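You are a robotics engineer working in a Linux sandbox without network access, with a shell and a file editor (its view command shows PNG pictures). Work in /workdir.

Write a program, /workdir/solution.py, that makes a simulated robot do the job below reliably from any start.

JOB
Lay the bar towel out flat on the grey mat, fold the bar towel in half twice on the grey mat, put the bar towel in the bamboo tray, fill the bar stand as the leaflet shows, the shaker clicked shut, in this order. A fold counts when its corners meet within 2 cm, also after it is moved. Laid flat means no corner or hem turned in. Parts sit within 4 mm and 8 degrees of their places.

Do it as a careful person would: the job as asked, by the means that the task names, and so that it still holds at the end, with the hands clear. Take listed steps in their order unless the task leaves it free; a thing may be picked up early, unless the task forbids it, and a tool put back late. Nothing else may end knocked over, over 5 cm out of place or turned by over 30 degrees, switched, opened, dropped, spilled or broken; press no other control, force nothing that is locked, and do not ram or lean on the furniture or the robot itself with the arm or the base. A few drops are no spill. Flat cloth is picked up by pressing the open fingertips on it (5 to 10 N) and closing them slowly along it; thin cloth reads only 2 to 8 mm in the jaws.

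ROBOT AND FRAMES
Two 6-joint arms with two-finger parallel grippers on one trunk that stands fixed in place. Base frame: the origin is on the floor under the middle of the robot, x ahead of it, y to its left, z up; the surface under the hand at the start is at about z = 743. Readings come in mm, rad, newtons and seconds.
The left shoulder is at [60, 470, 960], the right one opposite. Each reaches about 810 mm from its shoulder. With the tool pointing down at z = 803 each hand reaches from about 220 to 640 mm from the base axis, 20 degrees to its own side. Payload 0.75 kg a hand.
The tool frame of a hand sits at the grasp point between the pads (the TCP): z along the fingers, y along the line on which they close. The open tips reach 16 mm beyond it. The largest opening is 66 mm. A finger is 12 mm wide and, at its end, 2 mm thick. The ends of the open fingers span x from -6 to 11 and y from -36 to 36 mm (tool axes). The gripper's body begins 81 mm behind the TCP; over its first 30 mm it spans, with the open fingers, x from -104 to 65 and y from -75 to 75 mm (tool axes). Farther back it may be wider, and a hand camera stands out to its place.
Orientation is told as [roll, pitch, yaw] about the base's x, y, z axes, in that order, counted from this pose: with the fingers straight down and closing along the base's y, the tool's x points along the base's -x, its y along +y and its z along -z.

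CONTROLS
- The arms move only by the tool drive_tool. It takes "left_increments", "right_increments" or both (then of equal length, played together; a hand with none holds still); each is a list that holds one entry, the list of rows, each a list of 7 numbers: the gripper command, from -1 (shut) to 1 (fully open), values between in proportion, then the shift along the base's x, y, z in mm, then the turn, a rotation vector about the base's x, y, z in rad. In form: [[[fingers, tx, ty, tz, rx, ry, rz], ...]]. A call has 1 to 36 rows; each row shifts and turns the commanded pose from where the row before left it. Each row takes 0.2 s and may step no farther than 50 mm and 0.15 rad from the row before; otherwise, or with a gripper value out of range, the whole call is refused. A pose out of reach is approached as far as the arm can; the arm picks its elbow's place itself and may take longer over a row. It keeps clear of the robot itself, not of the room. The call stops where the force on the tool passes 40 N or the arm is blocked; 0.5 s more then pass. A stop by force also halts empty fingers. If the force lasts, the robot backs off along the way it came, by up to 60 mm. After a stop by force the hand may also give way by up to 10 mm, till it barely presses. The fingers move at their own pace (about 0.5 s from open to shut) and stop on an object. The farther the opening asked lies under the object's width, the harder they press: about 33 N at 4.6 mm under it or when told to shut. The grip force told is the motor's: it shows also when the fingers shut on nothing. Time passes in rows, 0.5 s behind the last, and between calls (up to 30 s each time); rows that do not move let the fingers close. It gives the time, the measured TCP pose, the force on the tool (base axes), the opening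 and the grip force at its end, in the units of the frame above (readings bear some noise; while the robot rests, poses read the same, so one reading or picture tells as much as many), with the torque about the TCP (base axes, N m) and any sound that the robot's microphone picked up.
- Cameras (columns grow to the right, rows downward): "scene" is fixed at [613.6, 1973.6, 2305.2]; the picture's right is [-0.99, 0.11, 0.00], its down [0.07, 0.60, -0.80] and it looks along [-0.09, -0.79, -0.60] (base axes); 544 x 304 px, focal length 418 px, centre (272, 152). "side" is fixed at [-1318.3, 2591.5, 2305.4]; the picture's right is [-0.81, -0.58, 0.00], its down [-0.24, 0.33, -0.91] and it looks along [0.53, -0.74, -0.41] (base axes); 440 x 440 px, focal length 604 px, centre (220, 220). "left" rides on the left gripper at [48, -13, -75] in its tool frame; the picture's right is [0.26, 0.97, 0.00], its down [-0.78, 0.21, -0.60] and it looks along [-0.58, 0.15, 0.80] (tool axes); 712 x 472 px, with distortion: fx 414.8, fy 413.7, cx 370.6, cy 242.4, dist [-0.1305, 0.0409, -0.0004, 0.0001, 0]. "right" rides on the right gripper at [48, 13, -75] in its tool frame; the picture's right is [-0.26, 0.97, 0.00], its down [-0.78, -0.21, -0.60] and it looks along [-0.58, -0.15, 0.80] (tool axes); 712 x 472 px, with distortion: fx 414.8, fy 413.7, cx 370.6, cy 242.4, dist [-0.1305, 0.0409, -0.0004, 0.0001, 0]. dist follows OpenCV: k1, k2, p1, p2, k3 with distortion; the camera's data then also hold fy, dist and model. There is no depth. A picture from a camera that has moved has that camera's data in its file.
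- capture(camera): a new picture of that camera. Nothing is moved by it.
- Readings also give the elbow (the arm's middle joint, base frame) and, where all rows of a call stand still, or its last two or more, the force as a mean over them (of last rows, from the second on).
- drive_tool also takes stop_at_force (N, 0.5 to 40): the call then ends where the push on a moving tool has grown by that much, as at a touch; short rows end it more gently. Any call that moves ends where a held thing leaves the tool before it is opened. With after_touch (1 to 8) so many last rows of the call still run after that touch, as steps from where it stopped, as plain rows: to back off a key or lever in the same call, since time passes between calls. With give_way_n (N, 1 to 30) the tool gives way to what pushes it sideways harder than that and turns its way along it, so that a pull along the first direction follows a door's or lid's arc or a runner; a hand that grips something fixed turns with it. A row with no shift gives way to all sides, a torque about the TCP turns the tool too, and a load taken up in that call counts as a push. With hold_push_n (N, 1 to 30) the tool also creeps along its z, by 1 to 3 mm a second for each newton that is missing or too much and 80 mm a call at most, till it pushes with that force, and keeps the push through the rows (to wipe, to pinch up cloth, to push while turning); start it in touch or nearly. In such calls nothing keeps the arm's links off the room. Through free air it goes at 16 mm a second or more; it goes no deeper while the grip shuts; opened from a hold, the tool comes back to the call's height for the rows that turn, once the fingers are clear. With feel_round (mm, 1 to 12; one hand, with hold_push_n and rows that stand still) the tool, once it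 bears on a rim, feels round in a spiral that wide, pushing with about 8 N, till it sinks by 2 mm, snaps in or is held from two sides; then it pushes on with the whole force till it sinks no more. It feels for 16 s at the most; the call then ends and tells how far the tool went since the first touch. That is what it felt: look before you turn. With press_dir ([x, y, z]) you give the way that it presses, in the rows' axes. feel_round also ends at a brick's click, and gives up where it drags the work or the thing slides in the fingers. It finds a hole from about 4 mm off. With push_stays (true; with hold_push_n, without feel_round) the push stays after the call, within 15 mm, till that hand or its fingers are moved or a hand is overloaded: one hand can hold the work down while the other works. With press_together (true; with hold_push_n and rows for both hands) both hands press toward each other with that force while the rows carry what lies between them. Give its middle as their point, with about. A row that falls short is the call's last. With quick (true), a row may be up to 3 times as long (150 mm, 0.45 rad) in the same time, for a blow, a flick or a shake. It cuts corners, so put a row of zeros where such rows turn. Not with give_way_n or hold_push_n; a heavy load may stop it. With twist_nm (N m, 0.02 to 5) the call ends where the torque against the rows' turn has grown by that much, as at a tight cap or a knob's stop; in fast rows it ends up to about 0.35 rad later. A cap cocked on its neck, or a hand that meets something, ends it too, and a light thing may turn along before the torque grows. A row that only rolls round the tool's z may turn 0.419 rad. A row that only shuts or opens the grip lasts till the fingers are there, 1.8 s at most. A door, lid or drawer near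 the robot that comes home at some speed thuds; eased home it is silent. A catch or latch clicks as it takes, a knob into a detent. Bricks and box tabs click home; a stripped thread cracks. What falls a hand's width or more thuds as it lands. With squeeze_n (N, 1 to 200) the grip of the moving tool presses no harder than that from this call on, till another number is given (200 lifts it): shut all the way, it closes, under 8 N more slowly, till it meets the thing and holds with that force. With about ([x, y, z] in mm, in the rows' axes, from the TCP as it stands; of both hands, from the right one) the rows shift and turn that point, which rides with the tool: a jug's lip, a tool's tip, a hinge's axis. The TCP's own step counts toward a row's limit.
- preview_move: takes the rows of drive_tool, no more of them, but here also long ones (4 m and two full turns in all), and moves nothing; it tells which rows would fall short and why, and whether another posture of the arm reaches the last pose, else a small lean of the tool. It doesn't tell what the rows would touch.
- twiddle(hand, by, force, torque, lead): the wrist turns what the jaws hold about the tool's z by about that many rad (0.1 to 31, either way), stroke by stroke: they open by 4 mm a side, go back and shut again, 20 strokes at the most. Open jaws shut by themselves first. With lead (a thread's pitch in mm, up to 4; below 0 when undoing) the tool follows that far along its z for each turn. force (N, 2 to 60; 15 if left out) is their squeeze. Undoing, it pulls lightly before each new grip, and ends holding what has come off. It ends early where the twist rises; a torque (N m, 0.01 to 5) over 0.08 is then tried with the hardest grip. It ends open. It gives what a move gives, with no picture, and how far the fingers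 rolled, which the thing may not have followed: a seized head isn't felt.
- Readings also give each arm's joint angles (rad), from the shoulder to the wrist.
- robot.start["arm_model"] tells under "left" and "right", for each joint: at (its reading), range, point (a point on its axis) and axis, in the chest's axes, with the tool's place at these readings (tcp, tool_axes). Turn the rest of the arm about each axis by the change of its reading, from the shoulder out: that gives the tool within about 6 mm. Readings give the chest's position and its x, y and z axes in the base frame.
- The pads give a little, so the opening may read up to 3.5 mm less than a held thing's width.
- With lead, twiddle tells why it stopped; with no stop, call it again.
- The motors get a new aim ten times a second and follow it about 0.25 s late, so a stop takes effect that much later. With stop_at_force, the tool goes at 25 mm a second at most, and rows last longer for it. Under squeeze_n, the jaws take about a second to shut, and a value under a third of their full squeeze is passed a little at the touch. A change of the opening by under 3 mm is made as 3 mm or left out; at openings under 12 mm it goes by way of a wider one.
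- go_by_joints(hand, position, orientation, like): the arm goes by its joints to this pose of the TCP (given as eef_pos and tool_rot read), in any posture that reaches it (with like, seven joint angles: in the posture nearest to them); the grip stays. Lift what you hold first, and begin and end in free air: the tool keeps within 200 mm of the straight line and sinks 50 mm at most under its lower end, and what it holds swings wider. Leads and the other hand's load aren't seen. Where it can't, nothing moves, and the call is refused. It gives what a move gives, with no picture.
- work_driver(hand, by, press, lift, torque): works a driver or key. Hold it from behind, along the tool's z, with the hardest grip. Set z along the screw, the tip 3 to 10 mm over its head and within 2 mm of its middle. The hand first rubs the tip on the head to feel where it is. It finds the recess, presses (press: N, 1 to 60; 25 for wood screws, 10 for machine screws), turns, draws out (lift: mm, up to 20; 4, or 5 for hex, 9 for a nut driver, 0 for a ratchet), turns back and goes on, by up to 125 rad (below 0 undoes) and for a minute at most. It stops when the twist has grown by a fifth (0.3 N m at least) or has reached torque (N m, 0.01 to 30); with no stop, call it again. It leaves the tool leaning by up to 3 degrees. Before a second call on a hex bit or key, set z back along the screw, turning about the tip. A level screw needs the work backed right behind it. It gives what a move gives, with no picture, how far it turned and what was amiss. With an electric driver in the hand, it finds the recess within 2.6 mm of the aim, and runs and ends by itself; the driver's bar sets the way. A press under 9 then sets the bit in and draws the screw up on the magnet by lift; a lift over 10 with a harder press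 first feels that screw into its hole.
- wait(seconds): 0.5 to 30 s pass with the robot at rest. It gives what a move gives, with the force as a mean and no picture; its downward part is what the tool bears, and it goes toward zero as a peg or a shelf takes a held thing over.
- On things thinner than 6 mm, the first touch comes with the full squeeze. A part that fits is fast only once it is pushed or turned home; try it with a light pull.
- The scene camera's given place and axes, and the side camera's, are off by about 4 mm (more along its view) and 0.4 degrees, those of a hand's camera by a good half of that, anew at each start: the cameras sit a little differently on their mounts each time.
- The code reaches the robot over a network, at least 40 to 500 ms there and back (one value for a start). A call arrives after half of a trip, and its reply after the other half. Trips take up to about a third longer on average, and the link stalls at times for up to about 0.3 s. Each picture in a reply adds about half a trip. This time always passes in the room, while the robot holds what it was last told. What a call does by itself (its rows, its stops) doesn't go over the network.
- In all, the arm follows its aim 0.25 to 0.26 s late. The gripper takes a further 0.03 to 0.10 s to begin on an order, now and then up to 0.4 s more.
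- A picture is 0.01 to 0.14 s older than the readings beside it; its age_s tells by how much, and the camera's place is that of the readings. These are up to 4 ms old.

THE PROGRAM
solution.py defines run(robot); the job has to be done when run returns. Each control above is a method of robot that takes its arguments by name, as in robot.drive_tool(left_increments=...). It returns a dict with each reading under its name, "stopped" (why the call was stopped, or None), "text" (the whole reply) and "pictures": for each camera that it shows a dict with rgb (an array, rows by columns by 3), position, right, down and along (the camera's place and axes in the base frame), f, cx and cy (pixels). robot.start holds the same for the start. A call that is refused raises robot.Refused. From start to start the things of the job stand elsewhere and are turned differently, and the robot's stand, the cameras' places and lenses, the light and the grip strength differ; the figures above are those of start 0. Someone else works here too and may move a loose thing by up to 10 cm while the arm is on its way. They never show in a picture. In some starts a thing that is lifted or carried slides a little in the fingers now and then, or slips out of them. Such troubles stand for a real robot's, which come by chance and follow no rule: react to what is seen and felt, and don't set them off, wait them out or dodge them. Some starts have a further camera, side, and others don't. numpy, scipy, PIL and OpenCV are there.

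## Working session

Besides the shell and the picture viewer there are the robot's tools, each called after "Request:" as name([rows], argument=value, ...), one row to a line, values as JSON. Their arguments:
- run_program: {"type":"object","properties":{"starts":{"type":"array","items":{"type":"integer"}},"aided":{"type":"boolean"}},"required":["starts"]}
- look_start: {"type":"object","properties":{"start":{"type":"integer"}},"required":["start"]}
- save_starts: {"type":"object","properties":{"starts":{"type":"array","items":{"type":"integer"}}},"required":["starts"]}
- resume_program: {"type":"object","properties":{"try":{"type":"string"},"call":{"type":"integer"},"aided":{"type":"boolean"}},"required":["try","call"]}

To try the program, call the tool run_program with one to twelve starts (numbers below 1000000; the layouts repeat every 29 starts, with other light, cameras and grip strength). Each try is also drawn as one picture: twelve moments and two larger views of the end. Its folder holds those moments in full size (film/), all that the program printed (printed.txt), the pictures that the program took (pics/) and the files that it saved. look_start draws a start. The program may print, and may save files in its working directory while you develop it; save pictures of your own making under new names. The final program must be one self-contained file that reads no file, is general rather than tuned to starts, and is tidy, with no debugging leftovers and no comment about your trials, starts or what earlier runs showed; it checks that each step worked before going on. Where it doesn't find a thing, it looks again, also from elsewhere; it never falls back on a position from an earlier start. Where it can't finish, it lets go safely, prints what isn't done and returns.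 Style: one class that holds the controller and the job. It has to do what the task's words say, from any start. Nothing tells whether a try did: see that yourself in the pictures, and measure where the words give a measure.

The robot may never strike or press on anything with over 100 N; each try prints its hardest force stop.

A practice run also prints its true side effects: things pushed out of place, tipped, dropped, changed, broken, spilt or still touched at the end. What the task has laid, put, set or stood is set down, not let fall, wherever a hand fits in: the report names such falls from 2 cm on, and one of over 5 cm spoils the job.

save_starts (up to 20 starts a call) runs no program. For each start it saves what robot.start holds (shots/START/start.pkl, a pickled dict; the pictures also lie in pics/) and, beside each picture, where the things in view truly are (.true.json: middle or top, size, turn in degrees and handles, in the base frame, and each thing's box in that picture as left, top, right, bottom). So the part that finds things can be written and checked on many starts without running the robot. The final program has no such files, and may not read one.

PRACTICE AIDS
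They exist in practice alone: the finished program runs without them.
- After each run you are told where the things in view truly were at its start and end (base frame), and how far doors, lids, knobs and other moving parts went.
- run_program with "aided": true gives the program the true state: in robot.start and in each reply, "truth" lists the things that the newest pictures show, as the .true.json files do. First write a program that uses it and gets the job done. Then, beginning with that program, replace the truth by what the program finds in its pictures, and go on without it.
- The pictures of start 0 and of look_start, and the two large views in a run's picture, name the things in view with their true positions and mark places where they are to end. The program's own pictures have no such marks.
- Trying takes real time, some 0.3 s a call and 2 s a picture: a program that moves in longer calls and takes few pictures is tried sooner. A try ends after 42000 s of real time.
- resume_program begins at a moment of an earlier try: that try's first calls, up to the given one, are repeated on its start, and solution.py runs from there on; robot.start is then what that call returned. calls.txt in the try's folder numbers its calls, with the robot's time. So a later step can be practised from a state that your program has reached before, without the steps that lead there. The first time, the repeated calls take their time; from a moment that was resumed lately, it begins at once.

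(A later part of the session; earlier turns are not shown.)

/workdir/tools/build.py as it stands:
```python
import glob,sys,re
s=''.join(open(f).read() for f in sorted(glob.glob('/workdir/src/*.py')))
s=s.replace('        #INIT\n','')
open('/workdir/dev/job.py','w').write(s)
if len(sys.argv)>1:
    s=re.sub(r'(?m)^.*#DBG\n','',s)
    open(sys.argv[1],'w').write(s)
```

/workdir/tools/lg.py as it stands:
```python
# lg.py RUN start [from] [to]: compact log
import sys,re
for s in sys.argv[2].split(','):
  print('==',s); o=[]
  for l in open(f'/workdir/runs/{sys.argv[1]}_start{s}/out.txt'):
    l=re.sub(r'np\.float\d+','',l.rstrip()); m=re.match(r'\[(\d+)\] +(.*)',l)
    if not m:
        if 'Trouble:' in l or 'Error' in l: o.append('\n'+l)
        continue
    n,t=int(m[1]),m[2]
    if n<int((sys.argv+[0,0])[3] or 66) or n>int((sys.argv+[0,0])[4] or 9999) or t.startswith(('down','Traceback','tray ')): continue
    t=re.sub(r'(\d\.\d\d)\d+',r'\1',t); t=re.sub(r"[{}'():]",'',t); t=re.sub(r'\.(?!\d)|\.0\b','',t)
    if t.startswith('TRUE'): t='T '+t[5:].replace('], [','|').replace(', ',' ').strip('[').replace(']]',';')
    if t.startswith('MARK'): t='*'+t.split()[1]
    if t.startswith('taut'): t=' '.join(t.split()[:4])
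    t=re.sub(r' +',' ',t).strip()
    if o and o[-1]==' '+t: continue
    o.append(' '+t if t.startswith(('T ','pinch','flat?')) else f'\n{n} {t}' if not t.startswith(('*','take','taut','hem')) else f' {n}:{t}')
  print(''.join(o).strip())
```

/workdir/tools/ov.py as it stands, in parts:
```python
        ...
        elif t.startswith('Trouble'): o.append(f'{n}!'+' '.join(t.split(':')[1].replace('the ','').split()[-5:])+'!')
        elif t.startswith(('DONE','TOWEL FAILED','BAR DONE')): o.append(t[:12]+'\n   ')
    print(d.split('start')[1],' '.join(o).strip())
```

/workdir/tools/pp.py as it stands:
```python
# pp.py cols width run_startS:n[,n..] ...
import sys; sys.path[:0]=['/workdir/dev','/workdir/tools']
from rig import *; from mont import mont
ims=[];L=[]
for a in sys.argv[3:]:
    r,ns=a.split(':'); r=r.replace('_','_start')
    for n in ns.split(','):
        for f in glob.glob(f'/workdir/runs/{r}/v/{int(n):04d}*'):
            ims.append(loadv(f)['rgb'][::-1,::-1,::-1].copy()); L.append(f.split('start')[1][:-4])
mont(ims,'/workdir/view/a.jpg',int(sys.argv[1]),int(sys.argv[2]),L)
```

Request:
run_program(starts=[87,88,90,91,96,97,99,100,101,102,103,104], aided=true)

```text
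start 87: the program ran to its end; ended at 1051 s after 611 calls; force stops 0; side effects: none; picture: runs/090_start87/film.png
truly, at the start (base frame, mm): bar towel middle [674.0, -397.0, 763.0], its own corners [[721.0, -451.0, 752.0], [776.0, -385.0, 743.0], [745.0, -347.0, 758.0], [612.0, -490.0, 741.0]], 19% lying open; grey mat top [456.0, -30.0, 743.0], turned -90.0 degrees; towel tray top [392.0, -413.0, 746.0], turned -86.0 degrees; bamboo bar stand middle [597.0, 416.0, 755.0], turned 65.0 degrees; gold shaker tin middle [389.0, 514.0, 790.0], turned -4.0 degrees; gold jigger middle [357.0, 265.0, 777.0], turned -46.0 degrees; small bitters bottle middle [382.0, 429.0, 785.0], turned 95.0 degrees; wooden muddler middle [327.0, 443.0, 802.0], turned -121.0 degrees; gold strainer dome middle [447.0, 260.0, 764.0], turned -162.0 degrees; gold shaker cap middle [418.0, 361.0, 751.0], turned 12.0 degrees; bamboo tray middle [392.0, -413.0, 751.0], turned -86.0 degrees
truly, at the end (base frame, mm): bar towel middle [398.0, -411.0, 750.0], its own corners [[457.0, -316.0, 751.0], [457.0, -316.0, 747.0], [458.0, -327.0, 769.0], [433.0, -340.0, 752.0]], 26% lying open; grey mat top [456.0, -30.0, 743.0], turned -90.0 degrees; towel tray top [396.0, -413.0, 746.0], turned -86.0 degrees; bamboo bar stand middle [596.0, 416.0, 755.0], turned 65.0 degrees; gold shaker tin middle [565.0, 349.0, 798.0], turned -14.0 degrees; gold jigger middle [593.0, 409.0, 785.0], turned -117.0 degrees; small bitters bottle middle [616.0, 455.0, 793.0], turned 65.0 degrees; wooden muddler middle [635.0, 498.0, 810.0], turned -72.0 degrees; gold strainer dome middle [565.0, 349.0, 865.0], turned -141.0 degrees; gold shaker cap middle [565.0, 349.0, 887.0], turned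 -22.0 degrees; bamboo tray middle [396.0, -413.0, 751.0], turned -86.0 degrees

start 88: the program ran to its end; ended at 671 s after 421 calls; force stops 0; side effects: none; picture: runs/090_start88/film.png
truly, at the start (base frame, mm): bar towel middle [650.0, -393.0, 761.0], its own corners [[687.0, -448.0, 741.0], [747.0, -376.0, 745.0], [728.0, -349.0, 749.0], [567.0, -476.0, 741.0]], 19% lying open; grey mat top [456.0, -30.0, 743.0], turned -90.0 degrees; towel tray top [389.0, -443.0, 746.0], turned -94.0 degrees; bamboo bar stand middle [540.0, 317.0, 755.0], turned -4.0 degrees; gold shaker tin middle [551.0, 453.0, 790.0], turned -63.0 degrees; gold jigger middle [271.0, 284.0, 777.0], turned -27.0 degrees; small bitters bottle middle [371.0, 284.0, 785.0], turned 106.0 degrees; wooden muddler middle [351.0, 413.0, 802.0], turned -104.0 degrees; gold strainer dome middle [380.0, 490.0, 764.0], turned -163.0 degrees; gold shaker cap middle [298.0, 353.0, 751.0], turned 153.0 degrees; bamboo tray middle [389.0, -443.0, 751.0], turned -94.0 degrees
truly, at the end (base frame, mm): bar towel middle [389.0, -454.0, 750.0], its own corners [[454.0, -366.0, 748.0], [454.0, -367.0, 747.0], [451.0, -364.0, 753.0], [452.0, -361.0, 749.0]], 27% lying open; grey mat top [456.0, -30.0, 743.0], turned -90.0 degrees; towel tray top [389.0, -443.0, 746.0], turned -94.0 degrees; bamboo bar stand middle [541.0, 317.0, 755.0], turned -4.0 degrees; gold shaker tin middle [468.0, 323.0, 798.0], turned -81.0 degrees; gold jigger middle [534.0, 316.0, 785.0], turned -133.0 degrees; small bitters bottle middle [585.0, 314.0, 793.0], turned -6.0 degrees; wooden muddler middle [630.0, 310.0, 810.0], turned -104.0 degrees; gold strainer dome middle [468.0, 323.0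, 865.0], turned -102.0 degrees; gold shaker cap middle [468.0, 323.0, 887.0], turned -147.0 degrees; bamboo tray middle [389.0, -443.0, 751.0], turned -94.0 degrees

start 90: the program ran to its end; ended at 1093 s after 618 calls; force stops 0; side effects: none; picture: runs/090_start90/film.png
truly, at the start (base frame, mm): bar towel middle [665.0, -371.0, 761.0], its own corners [[697.0, -425.0, 742.0], [770.0, -352.0, 757.0], [742.0, -324.0, 757.0], [605.0, -469.0, 741.0]], 20% lying open; grey mat top [456.0, -30.0, 743.0], turned -90.0 degrees; towel tray top [378.0, -436.0, 746.0], turned -92.0 degrees; bamboo bar stand middle [557.0, 428.0, 755.0], turned -5.0 degrees; gold shaker tin middle [366.0, 462.0, 790.0], turned -98.0 degrees; gold jigger middle [291.0, 447.0, 777.0], turned -27.0 degrees; small bitters bottle middle [355.0, 279.0, 785.0], turned -124.0 degrees; wooden muddler middle [297.0, 386.0, 802.0], turned -73.0 degrees; gold strainer dome middle [438.0, 319.0, 764.0], turned -104.0 degrees; gold shaker cap middle [544.0, 309.0, 751.0], turned 163.0 degrees; bamboo tray middle [378.0, -436.0, 751.0], turned -92.0 degrees
truly, at the end (base frame, mm): bar towel middle [375.0, -445.0, 750.0], its own corners [[433.0, -354.0, 762.0], [432.0, -355.0, 760.0], [431.0, -352.0, 748.0], [432.0, -353.0, 747.0]], 26% lying open; grey mat top [456.0, -30.0, 743.0], turned -90.0 degrees; towel tray top [378.0, -440.0, 746.0], turned -92.0 degrees; bamboo bar stand middle [557.0, 428.0, 755.0], turned -5.0 degrees; gold shaker tin middle [484.0, 434.0, 798.0], turned -99.0 degrees; gold jigger middle [550.0, 428.0, 785.0], turned -127.0 degrees; small bitters bottle middle [601.0, 423.0, 793.0], turned -5.0 degrees; wooden muddler middle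 [644.0, 419.0, 810.0], turned -53.0 degrees; gold strainer dome middle [484.0, 434.0, 865.0], turned -134.0 degrees; gold shaker cap middle [484.0, 434.0, 887.0], turned 172.0 degrees; bamboo tray middle [378.0, -440.0, 751.0], turned -92.0 degrees

start 91: the program ran to its end; ended at 719 s after 444 calls; force stops 0; side effects: none; picture: runs/090_start91/film.png
truly, at the start (base frame, mm): bar towel middle [574.0, -377.0, 762.0], its own corners [[602.0, -438.0, 741.0], [679.0, -386.0, 752.0], [619.0, -339.0, 783.0], [503.0, -465.0, 741.0]], 20% lying open; grey mat top [406.0, 20.0, 743.0], turned -90.0 degrees; towel tray top [351.0, -410.0, 746.0], turned -87.0 degrees; bamboo bar stand middle [532.0, 439.0, 755.0], turned -79.0 degrees; gold shaker tin middle [321.0, 516.0, 790.0], turned 97.0 degrees; gold jigger middle [304.0, 293.0, 777.0], turned -1.0 degrees; small bitters bottle middle [261.0, 349.0, 785.0], turned -117.0 degrees; wooden muddler middle [323.0, 364.0, 802.0], turned -93.0 degrees; gold strainer dome middle [423.0, 384.0, 764.0], turned 87.0 degrees; gold shaker cap middle [534.0, 273.0, 751.0], turned 31.0 degrees; bamboo tray middle [351.0, -410.0, 751.0], turned -87.0 degrees
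truly, at the end (base frame, mm): bar towel middle [353.0, -422.0, 750.0], its own corners [[414.0, -331.0, 748.0], [413.0, -330.0, 747.0], [413.0, -330.0, 752.0], [414.0, -328.0, 750.0]], 26% lying open; grey mat top [406.0, 20.0, 743.0], turned -90.0 degrees; towel tray top [351.0, -411.0, 746.0], turned -87.0 degrees; bamboo bar stand middle [532.0, 439.0, 755.0], turned -79.0 degrees; gold shaker tin middle [519.0, 512.0, 798.0], turned 85.0 degrees; gold jigger middle [531.0, 447.0, 785.0], turned 172.0 degrees; small bitters bottle middle [541.0, 395.0, 793.0], turned -79.0 degrees; wooden muddler middle [548.0, 351.0, 810.0], turned -153.0 degrees; gold strainer dome middle [519.0, 512.0, 865.0], turned 126.0 degrees; gold shaker cap middle [519.0, 512.0, 887.0], turned 106.0 degrees; bamboo tray middle [351.0, -411.0, 751.0], turned -87.0 degrees

start 96: the program ran to its end; ended at 748 s after 449 calls; force stops 0; side effects: none; picture: runs/090_start96/film.png
truly, at the start (base frame, mm): bar towel middle [655.0, -443.0, 762.0], its own corners [[687.0, -516.0, 741.0], [755.0, -463.0, 749.0], [722.0, -380.0, 741.0], [576.0, -517.0, 741.0]], 20% lying open; grey mat top [456.0, -30.0, 743.0], turned -90.0 degrees; towel tray top [390.0, -433.0, 746.0], turned -93.0 degrees; bamboo bar stand middle [623.0, 327.0, 755.0], turned -71.0 degrees; gold shaker tin middle [477.0, 483.0, 790.0], turned 171.0 degrees; gold jigger middle [407.0, 300.0, 777.0], turned -139.0 degrees; small bitters bottle middle [298.0, 330.0, 785.0], turned -141.0 degrees; wooden muddler middle [306.0, 410.0, 802.0], turned -61.0 degrees; gold strainer dome middle [427.0, 388.0, 764.0], turned 90.0 degrees; gold shaker cap middle [484.0, 257.0, 751.0], turned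 93.0 degrees; bamboo tray middle [390.0, -433.0, 751.0], turned -93.0 degrees
truly, at the end (base frame, mm): bar towel middle [389.0, -437.0, 750.0], its own corners [[423.0, -336.0, 748.0], [443.0, -338.0, 747.0], [457.0, -350.0, 748.0], [455.0, -350.0, 747.0]], 27% lying open; grey mat top [456.0, -30.0, 743.0], turned -90.0 degrees; towel tray top [390.0, -438.0, 746.0], turned -92.0 degrees; bamboo bar stand middle [623.0, 327.0, 755.0], turned -71.0 degrees; gold shaker tin middle [600.0, 397.0, 798.0], turned 159.0 degrees; gold jigger middle [621.0, 334.0, 785.0], turned -5.0 degrees; small bitters bottle middle [638.0, 286.0, 793.0], turned -68.0 degrees; wooden muddler middle [652.0, 244.0, 810.0], turned -88.0 degrees; gold strainer dome middle [600.0, 397.0, 865.0], turned 89.0 degrees; gold shaker cap middle [600.0, 397.0, 887.0], turned 31.0 degrees; bamboo tray middle [390.0, -438.0, 751.0], turned -92.0 degrees

start 97: the program ran to its end; ended at 734 s after 414 calls; force stops 0; side effects: none; picture: runs/090_start97/film.png
truly, at the start (base frame, mm): bar towel middle [662.0, -362.0, 759.0], its own corners [[685.0, -411.0, 743.0], [769.0, -362.0, 745.0], [746.0, -364.0, 790.0], [574.0, -445.0, 741.0]], 21% lying open; grey mat top [456.0, -30.0, 743.0], turned -90.0 degrees; towel tray top [392.0, -456.0, 746.0], turned -84.0 degrees; bamboo bar stand middle [593.0, 341.0, 755.0], turned -101.0 degrees; gold shaker tin middle [478.0, 426.0, 790.0], turned -110.0 degrees; gold jigger middle [294.0, 503.0, 777.0], turned 93.0 degrees; small bitters bottle middle [360.0, 346.0, 785.0], turned 105.0 degrees; wooden muddler middle [344.0, 284.0, 802.0], turned -74.0 degrees; gold strainer dome middle [440.0, 265.0, 764.0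], turned 35.0 degrees; gold shaker cap middle [333.0, 210.0, 751.0], turned 11.0 degrees; bamboo tray middle [392.0, -456.0, 751.0], turned -84.0 degrees
truly, at the end (base frame, mm): bar towel middle [395.0, -455.0, 749.0], its own corners [[452.0, -360.0, 749.0], [452.0, -360.0, 747.0], [451.0, -366.0, 752.0], [449.0, -356.0, 749.0]], 27% lying open; grey mat top [456.0, -30.0, 743.0], turned -90.0 degrees; towel tray top [392.0, -457.0, 746.0], turned -84.0 degrees; bamboo bar stand middle [593.0, 341.0, 755.0], turned -101.0 degrees; gold shaker tin middle [608.0, 413.0, 798.0], turned -111.0 degrees; gold jigger middle [596.0, 350.0, 785.0], turned 159.0 degrees; small bitters bottle middle [585.0, 299.0, 793.0], turned -102.0 degrees; wooden muddler middle [576.0, 252.0, 810.0], turned -134.0 degrees; gold strainer dome middle [608.0, 413.0, 865.0], turned 86.0 degrees; gold shaker cap middle [608.0, 413.0, 887.0], turned -34.0 degrees; bamboo tray middle [392.0, -457.0, 751.0], turned -84.0 degrees

start 99: the program ran to its end; ended at 886 s after 481 calls; force stops 0; side effects: none; picture: runs/090_start99/film.png
truly, at the start (base frame, mm): bar towel middle [618.0, -342.0, 762.0], its own corners [[626.0, -412.0, 741.0], [721.0, -370.0, 745.0], [711.0, -289.0, 757.0], [519.0, -365.0, 741.0]], 18% lying open; grey mat top [406.0, 20.0, 743.0], turned -90.0 degrees; towel tray top [343.0, -411.0, 746.0], turned -89.0 degrees; bamboo bar stand middle [589.0, 363.0, 755.0], turned -87.0 degrees; gold shaker tin middle [474.0, 308.0, 790.0], turned -176.0 degrees; gold jigger middle [275.0, 578.0, 777.0], turned 95.0 degrees; small bitters bottle middle [359.0, 334.0, 785.0], turned 52.0 degrees; wooden muddler middle [289.0, 446.0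, 802.0], turned -124.0 degrees; gold strainer dome middle [389.0, 466.0, 764.0], turned 32.0 degrees; gold shaker cap middle [304.0, 512.0, 751.0], turned -111.0 degrees; bamboo tray middle [343.0, -411.0, 751.0], turned -89.0 degrees
truly, at the end (base frame, mm): bar towel middle [342.0, -422.0, 750.0], its own corners [[408.0, -334.0, 753.0], [405.0, -331.0, 752.0], [390.0, -330.0, 749.0], [401.0, -332.0, 747.0]], 26% lying open; grey mat top [406.0, 20.0, 743.0], turned -90.0 degrees; towel tray top [343.0, -412.0, 746.0], turned -89.0 degrees; bamboo bar stand middle [590.0, 363.0, 755.0], turned -87.0 degrees; gold shaker tin middle [587.0, 437.0, 798.0], turned -163.0 degrees; gold jigger middle [590.0, 372.0, 785.0], turned 163.0 degrees; small bitters bottle middle [593.0, 319.0, 793.0], turned -86.0 degrees; wooden muddler middle [596.0, 275.0, 810.0], turned -175.0 degrees; gold strainer dome middle [587.0, 437.0, 865.0], turned 22.0 degrees; gold shaker cap middle [587.0, 437.0, 887.0], turned -48.0 degrees; bamboo tray middle [343.0, -412.0, 751.0], turned -89.0 degrees

start 100: the program ran to its end; ended at 1238 s after 800 calls; force stops 0; side effects: none; picture: runs/090_start100/film.png
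truly, at the start (base frame, mm): bar towel middle [665.0, -334.0, 757.0], its own corners [[665.0, -408.0, 741.0], [767.0, -387.0, 762.0], [779.0, -312.0, 741.0], [558.0, -383.0, 741.0]], 22% lying open; grey mat top [456.0, 20.0, 743.0], turned -90.0 degrees; towel tray top [392.0, -389.0, 746.0], turned -89.0 degrees; bamboo bar stand middle [582.0, 377.0, 755.0], turned 119.0 degrees; gold shaker tin middle [398.0, 517.0, 790.0], turned -94.0 degrees; gold jigger middle [259.0, 232.0, 777.0], turned 132.0 degrees; small bitters bottle middle [332.0, 388.0, 785.0], turned -63.0 degrees; wooden muddler middle [344.0, 451.0, 802.0], turned -79.0 degrees; gold strainer dome middle [404.0, 315.0, 764.0], turned 91.0 degrees; gold shaker cap middle [319.0, 321.0, 751.0], turned 10.0 degrees; bamboo tray middle [392.0, -389.0, 751.0], turned -89.0 degrees
truly, at the end (base frame, mm): bar towel middle [398.0, -391.0, 749.0], its own corners [[455.0, -297.0, 749.0], [455.0, -296.0, 747.0], [461.0, -306.0, 752.0], [458.0, -294.0, 752.0]], 27% lying open; grey mat top [456.0, 20.0, 743.0], turned -90.0 degrees; towel tray top [391.0, -395.0, 746.0], turned -89.0 degrees; bamboo bar stand middle [582.0, 377.0, 755.0], turned 119.0 degrees; gold shaker tin middle [618.0, 312.0, 798.0], turned -139.0 degrees; gold jigger middle [588.0, 371.0, 785.0], turned 120.0 degrees; small bitters bottle middle [561.0, 416.0, 793.0], turned 120.0 degrees; wooden muddler middle [540.0, 455.0, 810.0], turned -139.0 degrees; gold strainer dome middle [618.0, 312.0, 865.0], turned 66.0 degrees; gold shaker cap middle [618.0, 312.0, 887.0], turned -38.0 degrees; bamboo tray middle [391.0, -395.0, 751.0], turned -89.0 degrees

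start 101: the program ran to its end; ended at 750 s after 424 calls; force stops 0; side effects: none; picture: runs/090_start101/film.png
truly, at the start (base frame, mm): bar towel middle [628.0, -347.0, 762.0], its own corners [[639.0, -411.0, 741.0], [727.0, -353.0, 750.0], [697.0, -271.0, 741.0], [576.0, -418.0, 741.0]], 19% lying open; grey mat top [456.0, -30.0, 743.0], turned -90.0 degrees; towel tray top [386.0, -458.0, 746.0], turned -92.0 degrees; bamboo bar stand middle [602.0, 329.0, 755.0], turned 58.0 degrees; gold shaker tin middle [352.0, 472.0, 790.0], turned 76.0 degrees; gold jigger middle [411.0, 286.0, 777.0], turned -90.0 degrees; small bitters bottle middle [337.0, 249.0, 785.0], turned -60.0 degrees; wooden muddler middle [358.0, 394.0, 802.0], turned -81.0 degrees; gold strainer dome middle [453.0, 393.0, 764.0], turned 74.0 degrees; gold shaker cap middle [294.0, 359.0, 751.0], turned 117.0 degrees
truly, at the end (base frame, mm): bar towel middle [400.0, -461.0, 751.0], its own corners [[471.0, -374.0, 748.0], [470.0, -385.0, 749.0], [471.0, -369.0, 753.0], [477.0, -391.0, 756.0]], 27% lying open; grey mat top [456.0, -30.0, 743.0], turned -90.0 degrees; towel tray top [386.0, -458.0, 746.0], turned -92.0 degrees; bamboo bar stand middle [603.0, 329.0, 755.0], turned 58.0 degrees; gold shaker tin middle [565.0, 266.0, 798.0], turned -4.0 degrees; gold jigger middle [600.0, 323.0, 785.0], turned -156.0 degrees; small bitters bottle middle [626.0, 367.0, 793.0], turned 58.0 degrees; wooden muddler middle [649.0, 406.0, 810.0], turned -41.0 degrees; gold strainer dome middle [565.0, 266.0, 865.0], turned 104.0 degrees; gold shaker cap middle [565.0, 266.0, 887.0], turned 118.0 degrees; bamboo tray middle [386.0, -458.0, 751.0], turned -92.0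 degrees

start 102: the program ran to its end; ended at 1590 s after 829 calls; force stops 0; side effects: none; picture: runs/090_start102/film.png
truly, at the start (base frame, mm): bar towel middle [577.0, -488.0, 761.0], its own corners [[611.0, -560.0, 741.0], [681.0, -503.0, 741.0], [658.0, -450.0, 742.0], [511.0, -578.0, 741.0]], 20% lying open; grey mat top [406.0, -80.0, 743.0], turned -90.0 degrees; towel tray top [356.0, -472.0, 746.0], turned -91.0 degrees; bamboo bar stand middle [551.0, 321.0, 755.0], turned -87.0 degrees; gold shaker tin middle [409.0, 382.0, 790.0], turned -158.0 degrees; gold jigger middle [336.0, 318.0, 777.0], turned 172.0 degrees; small bitters bottle middle [276.0, 428.0, 785.0], turned -103.0 degrees; wooden muddler middle [407.0, 236.0, 802.0], turned -87.0 degrees; gold strainer dome middle [340.0, 218.0, 764.0], turned 91.0 degrees; gold shaker cap middle [236.0, 205.0, 751.0], turned -177.0 degrees; bamboo tray middle [356.0, -472.0, 751.0], turned -91.0 degrees; leaflet middle [766.0, 184.0, 873.0], turned -90.0 degrees
truly, at the end (base frame, mm): bar towel middle [355.0, -477.0, 750.0], its own corners [[416.0, -392.0, 756.0], [414.0, -386.0, 757.0], [410.0, -386.0, 755.0], [412.0, -384.0, 754.0]], 26% lying open; grey mat top [406.0, -80.0, 743.0], turned -90.0 degrees; towel tray top [356.0, -476.0, 746.0], turned -91.0 degrees; bamboo bar stand middle [550.0, 321.0, 755.0], turned -86.0 degrees; gold shaker tin middle [546.0, 395.0, 798.0], turned -158.0 degrees; gold jigger middle [549.0, 329.0, 785.0], turned -55.0 degrees; small bitters bottle middle [554.0, 276.0, 793.0], turned -84.0 degrees; wooden muddler middle [558.0, 232.0, 810.0], turned -139.0 degrees; gold strainer dome middle [546.0, 395.0, 865.0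], turned 67.0 degrees; gold shaker cap middle [546.0, 395.0, 887.0], turned -25.0 degrees; bamboo tray middle [356.0, -476.0, 751.0], turned -91.0 degrees

start 103: the program ran to its end; ended at 1328 s after 633 calls; force stops 0; side effects: none; picture: runs/090_start103/film.png
truly, at the start (base frame, mm): bar towel middle [637.0, -445.0, 764.0], its own corners [[690.0, -508.0, 741.0], [737.0, -447.0, 741.0], [686.0, -374.0, 741.0], [603.0, -541.0, 741.0]], 20% lying open; grey mat top [456.0, -30.0, 743.0], turned -90.0 degrees; towel tray top [396.0, -410.0, 746.0], turned -88.0 degrees; bamboo bar stand middle [570.0, 348.0, 755.0], turned -85.0 degrees; gold shaker tin middle [422.0, 498.0, 790.0], turned 27.0 degrees; gold jigger middle [288.0, 229.0, 777.0], turned 23.0 degrees; small bitters bottle middle [410.0, 276.0, 785.0], turned -48.0 degrees; wooden muddler middle [383.0, 361.0, 802.0], turned -112.0 degrees; gold strainer dome middle [305.0, 320.0, 764.0], turned -143.0 degrees; gold shaker cap middle [438.0, 417.0, 751.0], turned 154.0 degrees; bamboo tray middle [396.0, -410.0, 751.0], turned -88.0 degrees
truly, at the end (base frame, mm): bar towel middle [404.0, -406.0, 750.0], its own corners [[475.0, -324.0, 758.0], [470.0, -320.0, 760.0], [469.0, -317.0, 749.0], [468.0, -318.0, 747.0]], 26% lying open; grey mat top [456.0, -30.0, 743.0], turned -90.0 degrees; towel tray top [396.0, -411.0, 746.0], turned -87.0 degrees; bamboo bar stand middle [570.0, 348.0, 755.0], turned -85.0 degrees; gold shaker tin middle [564.0, 423.0, 798.0], turned 17.0 degrees; gold jigger middle [571.0, 356.0, 785.0], turned 163.0 degrees; small bitters bottle middle [575.0, 304.0, 793.0], turned -87.0 degrees; wooden muddler middle [578.0,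 260.0, 810.0], turned -172.0 degrees; gold strainer dome middle [564.0, 423.0, 865.0], turned -140.0 degrees; gold shaker cap middle [564.0, 423.0, 887.0], turned -125.0 degrees; bamboo tray middle [396.0, -411.0, 751.0], turned -87.0 degrees

start 104: the program ran to its end; ended at 664 s after 417 calls; force stops 0; side effects: none; picture: runs/090_start104/film.png
truly, at the start (base frame, mm): bar towel middle [609.0, -342.0, 760.0], its own corners [[611.0, -411.0, 742.0], [710.0, -365.0, 766.0], [672.0, -256.0, 741.0], [541.0, -413.0, 741.0]], 20% lying open; grey mat top [406.0, -30.0, 743.0], turned -90.0 degrees; towel tray top [338.0, -458.0, 746.0], turned -87.0 degrees; bamboo bar stand middle [532.0, 350.0, 755.0], turned -72.0 degrees; gold shaker tin middle [287.0, 490.0, 790.0], turned 93.0 degrees; gold jigger middle [262.0, 321.0, 777.0], turned -91.0 degrees; small bitters bottle middle [359.0, 367.0, 785.0], turned -136.0 degrees; wooden muddler middle [225.0, 385.0, 802.0], turned -88.0 degrees; gold strainer dome middle [379.0, 497.0, 764.0], turned -46.0 degrees; gold shaker cap middle [394.0, 255.0, 751.0], turned 43.0 degrees; bamboo tray middle [338.0, -458.0, 751.0], turned -87.0 degrees; leaflet middle [772.0, 211.0, 873.0], turned -93.0 degrees
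truly, at the end (base frame, mm): bar towel middle [333.0, -462.0, 750.0], its own corners [[391.0, -368.0, 749.0], [391.0, -368.0, 747.0], [387.0, -373.0, 755.0], [384.0, -361.0, 749.0]], 26% lying open; grey mat top [406.0, -30.0, 743.0], turned -90.0 degrees; towel tray top [337.0, -458.0, 746.0], turned -87.0 degrees; bamboo bar stand middle [533.0, 350.0, 755.0], turned -72.0 degrees; gold shaker tin middle [511.0, 420.0, 798.0], turned 82.0 degrees; gold jigger middle [530.0, 359.0, 785.0], turned 49.0 degrees; small bitters bottle middle [546.0, 309.0, 793.0], turned -72.0 degrees; wooden muddler middle [561.0, 265.0, 810.0], turned -127.0 degrees; gold strainer dome middle [511.0, 420.0, 865.0], turned -56.0 degrees; gold shaker cap middle [511.0, 420.0, 887.0], turned 62.0 degrees; bamboo tray middle [337.0, -458.0, 751.0], turned -87.0 degrees
```

```bash
cd /workdir; python3 tools/ov.py 090 | sed 's/    BAR DONE//' | grep -v '^$'; python3 tools/build.py fallback_090.py
```

```text
100 80:A30 t390 W-1 126!flap does not lie open! 139:A30 t411 W1 L 188:FLAT(1.0) 226:d5[11,1] 245:d12[11,3] DONE
    310!dome None [405.5 315.4 792.3]! 449!place None [319.1 329.7 773.8]! 559!place None [323.7 305. 765.5]! 706!in row 5 (left hand)! BAR DONE
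101 70:A30 t382 W-1 L 121:FLAT(0.99) 159:d24[2,-1] 178:d22[-1,-6] DONE
102 72:A30 t384 t387 t401 t304 104!end in an open corner! 117:A30 t410 W1 145!flap does not lie open! 158:A30 t347 t398 t339 t375 192!end in an open corner! 205:A30 t355 t356 t364 t346 238!end in an open corner! 251:A30 t424 t418 t427 t396 284!end in an open corner! 297:A30 t400 W1 324!flap does not lie open! 337:A30 t311 349!end in an open corner! 362:A30 t364 374!end in an open corner! 387:A30 t431 t406 t410 t391 423!end in an open corner! 436:A30 t378 t389 W1 L 493:FLAT(0.99) 531:d7[27,-8] 550:d8[7,-3] DONE
103 72:A30 t416 W1 L 122:FLAT(1.0) 154!folded towel do not meet! 167:A46 t409 t407 W1 L L 253:FLAT(0.98) 291:d5[13,-12] 310:d9[4,-8] DONE
    368!dome None [301.4 319.9 791.8]! 392!dome None [306.1 319.7 791.6]! 416!dome None [303.6 320.7 790.7]! BAR DONE
104 72:A30 t417 W1 L 121:FLAT(1.0) 159:d11[7,-2] 178:d12[10,3] DONE
87 72:A30 82!is not in right hand! 94:A42 t214 105!end in an open corner! 118:A30 t402 t350 t387 W1 L L 213:FLAT(0.98) 251:d35[25,-11] 270:d33[9,-4] DONE
    477!place None [359.6 263.6 810.3]! BAR DONE
88 72:A30 t399 W1 109!is not in left hand! 127:FLAT(1.0) 167:d7[5,-3] 186:d6[3,-3] DONE
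90 72:A30 t372 84!end in an open corner! 97:A46 103!is not in right hand! 116:A30 t382 t319 137!end in an open corner! 150:A46 t330 t318 169!end in an open corner! 182:A30 t403 W1 L L L 296:FLAT(1.0) 335:d3[8,-7] 354:d3[2,-5] DONE
    443!None [544.6 307.7 762. ]! BAR DONE
91 72:A30 t401 W1 L 120:FLAT(0.99) 159:d9[10,-2] 178:d3[4,-2] DONE
    200!in row 5 (left hand)! BAR DONE
96 72:A30 t398 W1 L 121:FLAT(1.0) 159:d31[12,4] 178:d36[11,6] DONE
    199!tin None [490. 481. 838.6]! BAR DONE
97 72:A30 t404 W1 L 123:FLAT(1.0) 161:d6[6,0] 180:d10[10,0] DONE
99 80:A30 t329 91!end in an open corner! 104:A30 t433 W-1 L 152:FLAT(0.98) 190:d20[5,-5] 209:d18[2,-3] DONE
    238!tin None [484. 308.4 840.6]! BAR DONE
```

```bash
cd /workdir; ls fallback_090.py; python3 tools/lg.py 090 96 108 180; python3 tools/lg.py 090 87 200 272; python3 tools/lg.py 090 101 108 180; python3 tools/lg.py 090 99 140 210; python3 tools/lg.py 090 103 110 156
```

```text
fallback_090.py
== 96
110:*laid
113 RECT [272 371] 8 T 111 200 1|-161 192 2|-149 -178 2|119 -178 1; 1 755 flat? [84, 68, 87, 81] 6 121:*flat pinch left 3.1, right 2 129:*f1 T -37 195 2|-15 190 5|-15 -184 3|-16 -180 5; 0.49 762
136 beside 2 [-7.1 23.9 -1.1] T -37 193 4|-17 188 8|-21 -187 1|-21 -182 3; 0.34 852
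139 slid [ 5.2 -4 -60.5] T -37 193 4|-17 188 8|-21 -187 1|-21 -182 3; 0.34 853
147 RECT [138 271] 3 T -39 183 4|-18 179 7|-15 -194 15|-13 -187 12; 0.5 782
147 held 60.29 44.03 2 T -39 183 4|-18 179 7|-15 -194 15|-13 -187 12; 0.5 782
152 RECT [139 134] 4 T -30 -4 3|-8 -8 6|-5 -373 62|-2 -367 59; 0.48 831
152 left end [-63.8 -50.3 1 ] 0 T -30 -4 3|-8 -8 6|-5 -373 62|-2 -367 59; 0.48 831
153 flipped [ 1.1 1.2 17.7] 2 T -29 -4 3|-8 -8 5|-5 -21 36|-3 -19 29; 0.27 791 156:*f2
159 RECT [140 184] 8 T -29 -4 2|-7 -7 1|0 -13 3|1 -14 1; 0.27 764
159 short [12, 4] pinch right 11.2 T -29 -3 2|-7 -7 1|1 -16 3|1 -16 1; 0.25 786 172:*tray
178 RECT [145 185] 9 T -33 -306 5|-13 -308 4|1 -320 5|-1 -320 4; 0.27 766
178 short [11, 6]
178 DONE 178:*bar
== 87
202:*laid
205 RECT [271 366] 16 T 109 199 1|-153 188 16|-165 -177 3|112 -168 1; 0.98 759 flat? [25, 86, 82, 83] 13 213:*flat pinch left 2.5, right 2.5 221:*f1 T -15 194 3|-16 193 1|-14 -184 3|-14 -175 6; 0.5 761
228 beside 1.9 [-9 25.7 -2.4] T -14 192 3|-16 192 1|-20 -186 1|-18 -174 2; 0.34 851
231 slid [ 2.7 -6.2 -60.6] T -14 192 3|-16 192 1|-20 -186 1|-18 -174 2; 0.34 852
239 RECT [138 279] 7 T -18 186 4|-18 186 1|-8 -189 10|-9 -178 10; 0.5 772
239 held 63.49 35.74 2.5 T -18 186 4|-18 186 1|-8 -189 10|-9 -178 10; 0.5 772
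244 RECT [139 135] 4 T -9 -6 4|-9 -5 1|4 -368 70|3 -360 68; 0.47 833
244 left end [-63.8 -46.5 1 ] 0.03 T -9 -6 4|-9 -5 1|4 -368 70|3 -360 68; 0.47 833
245 flipped [-0.8 2.7 19.4] 2.2 T -9 -5 4|-9 -5 1|-9 -11 25|-38 -29 8; 0.25 791 248:*f2
251 RECT [132 183] 5 T -9 -5 4|-9 -5 1|-7 -11 23|-36 -28 8; 0.26 769
251 short [25, -11] pinch right 12 T -9 -5 4|-9 -5 1|-6 -15 20|-33 -25 9; 0.25 775 264:*tray
270 RECT [133 186] 3 T 0 -286 8|0 -286 4|1 -297 26|-24 -310 9; 0.26 769
270 short [9, -4]
270 DONE 270:*bar
== 101
110:*laid
113 RECT [271 371] 9 T -160 188 8|111 180 10|109 -194 1|-165 -180 7; 0.99 753 flat? [69, 88, 78, 79] 8 121:*flat pinch left 2.6, right 2 129:*f1 T -17 185 2|-19 167 10|-46 -205 1|-28 -192 1; 0.49 768
136 beside 2.3 [-5.6 27.6 -1.7] T -19 182 2|-20 164 10|-43 -205 10|-31 -194 1; 0.32 859
139 slid [ 3.9 -4.2 -60.5] T -19 182 2|-20 164 10|-55 -202 2|-32 -194 1; 0.32 848
147 RECT [132 276] 7 T -20 177 2|-21 159 10|-31 -208 9|-24 -198 1; 0.48 781
147 held 61.65 39.11 2.3 T -20 177 2|-21 159 10|-31 -208 9|-24 -198 1; 0.48 781
152 RECT [133 137] 7 T -6 0 2|-7 -18 10|-18 -375 72|-13 -369 55; 0.47 841
152 left end [-61.2 -44.8 1 ] 0.02 T -6 0 2|-7 -18 10|-18 -375 72|-13 -369 55; 0.47 841
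153 flipped [-0.5 1.9 20.2] 2 T -6 0 2|-7 -17 10|-11 -9 52|-2 -19 42; 0.26 798 156:*f2
159 RECT [138 186] 17 T -6 0 1|-5 -15 3|-3 9 8|5 -10 10; 0.27 770
159 short [2, -1] pinch right 6.7 T -6 -1 1|-5 -14 3|-3 7 7|5 -15 9; 0.25 777 172:*tray
178 RECT [139 183] 8 T 19 -344 5|18 -355 6|19 -339 10|25 -361 13; 0.27 775
178 short [-1, -6]
178 DONE 178:*bar
== 99
141:*laid
144 RECT [271 368] 6 T -134 -202 1|139 -198 1|128 177 4|-144 167 11; 0.98 754 flat? [80, 79, 82, 87] 6 152:*flat pinch left 2.6, right 2.6 160:*f1 T 8 -208 1|8 -199 4|-7 172 5|-7 165 1; 0.48 762
167 beside 1.7 [-8.4 26.5 -0.4] T 5 -211 1|6 -201 3|-8 170 7|-6 165 1; 0.35 854
170 slid [ 3.9 -4.9 -61.1] T 4 -211 2|7 -201 4|-8 170 7|-6 165 1; 0.35 854
178 RECT [133 272] 7 T 15 -217 9|14 -209 8|-11 160 4|-1 156 1; 0.49 777
178 held 64.5 42.72 2.6 T 15 -217 9|14 -209 8|-11 160 4|-1 156 1; 0.49 777
183 RECT [135 136] 7 T 23 -370 63|24 -362 63|-4 -2 5|6 -3 1; 0.47 839
183 left end [-50.7 -48 1 ] 0.09 T 23 -370 63|24 -362 63|-4 -2 5|6 -3 1; 0.47 839
184 flipped [ 0.2 5.5 28.6] 2 T 8 -11 57|5 -12 51|-4 -2 5|6 -3 1; 0.26 806 187:*f2
190 RECT [140 178] 11 T 16 -1 7|13 -2 4|-4 -2 3|6 -3 1; 0.28 760
190 short [5, -5] pinch right 4.1 T 18 -6 8|14 -2 4|-4 -2 3|6 -3 1; 0.25 776 203:*tray
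209 RECT [138 182] 6 T 4 -354 10|1 -351 9|-14 -350 6|-3 -352 4; 0.26 764
209 short [2, -3]
209 DONE 209:*bar
== 103
111:*laid
114 RECT [270 370] 4 T 110 178 1|-162 168 3|-152 -202 1|119 -199 1; 1 754 flat? [80, 80, 82, 83] 7 122:*flat pinch left 2.5, right 2.2 131:*f1 T -34 172 1|1 161 1|-24 -212 4|-20 -202 4; 0.52 763
138 beside 1.8 [-10.9 25.5 -2.2] T -34 171 1|1 160 1|-29 -214 4|-24 -203 2; 0.38 850
141 slid [ 5.4 -6.2 -58.9] T -34 171 1|1 160 1|-30 -214 3|-24 -203 2; 0.38 849
149 RECT [143 278] 8 T -36 167 1|0 156 1|-25 -217 8|-15 -208 9; 0.51 772
149 held 68.73 36.65 2.2 T -36 167 1|0 156 1|-25 -217 8|-15 -208 9; 0.51 772
154 RECT [148 133] 8 T -30 -7 1|4 -15 1|-9 -376 66|-3 -368 66; 0.5 833
154 Trouble towel the corners of the folded towel do not meet
```

```bash
cd /workdir && python3 tools/pp.py 4 460 090_96:115,119,146,151 090_103:116,148,153 090_101:146,151,157 090_87:243,246,249,250,267,269
```

```text
(no output)
```

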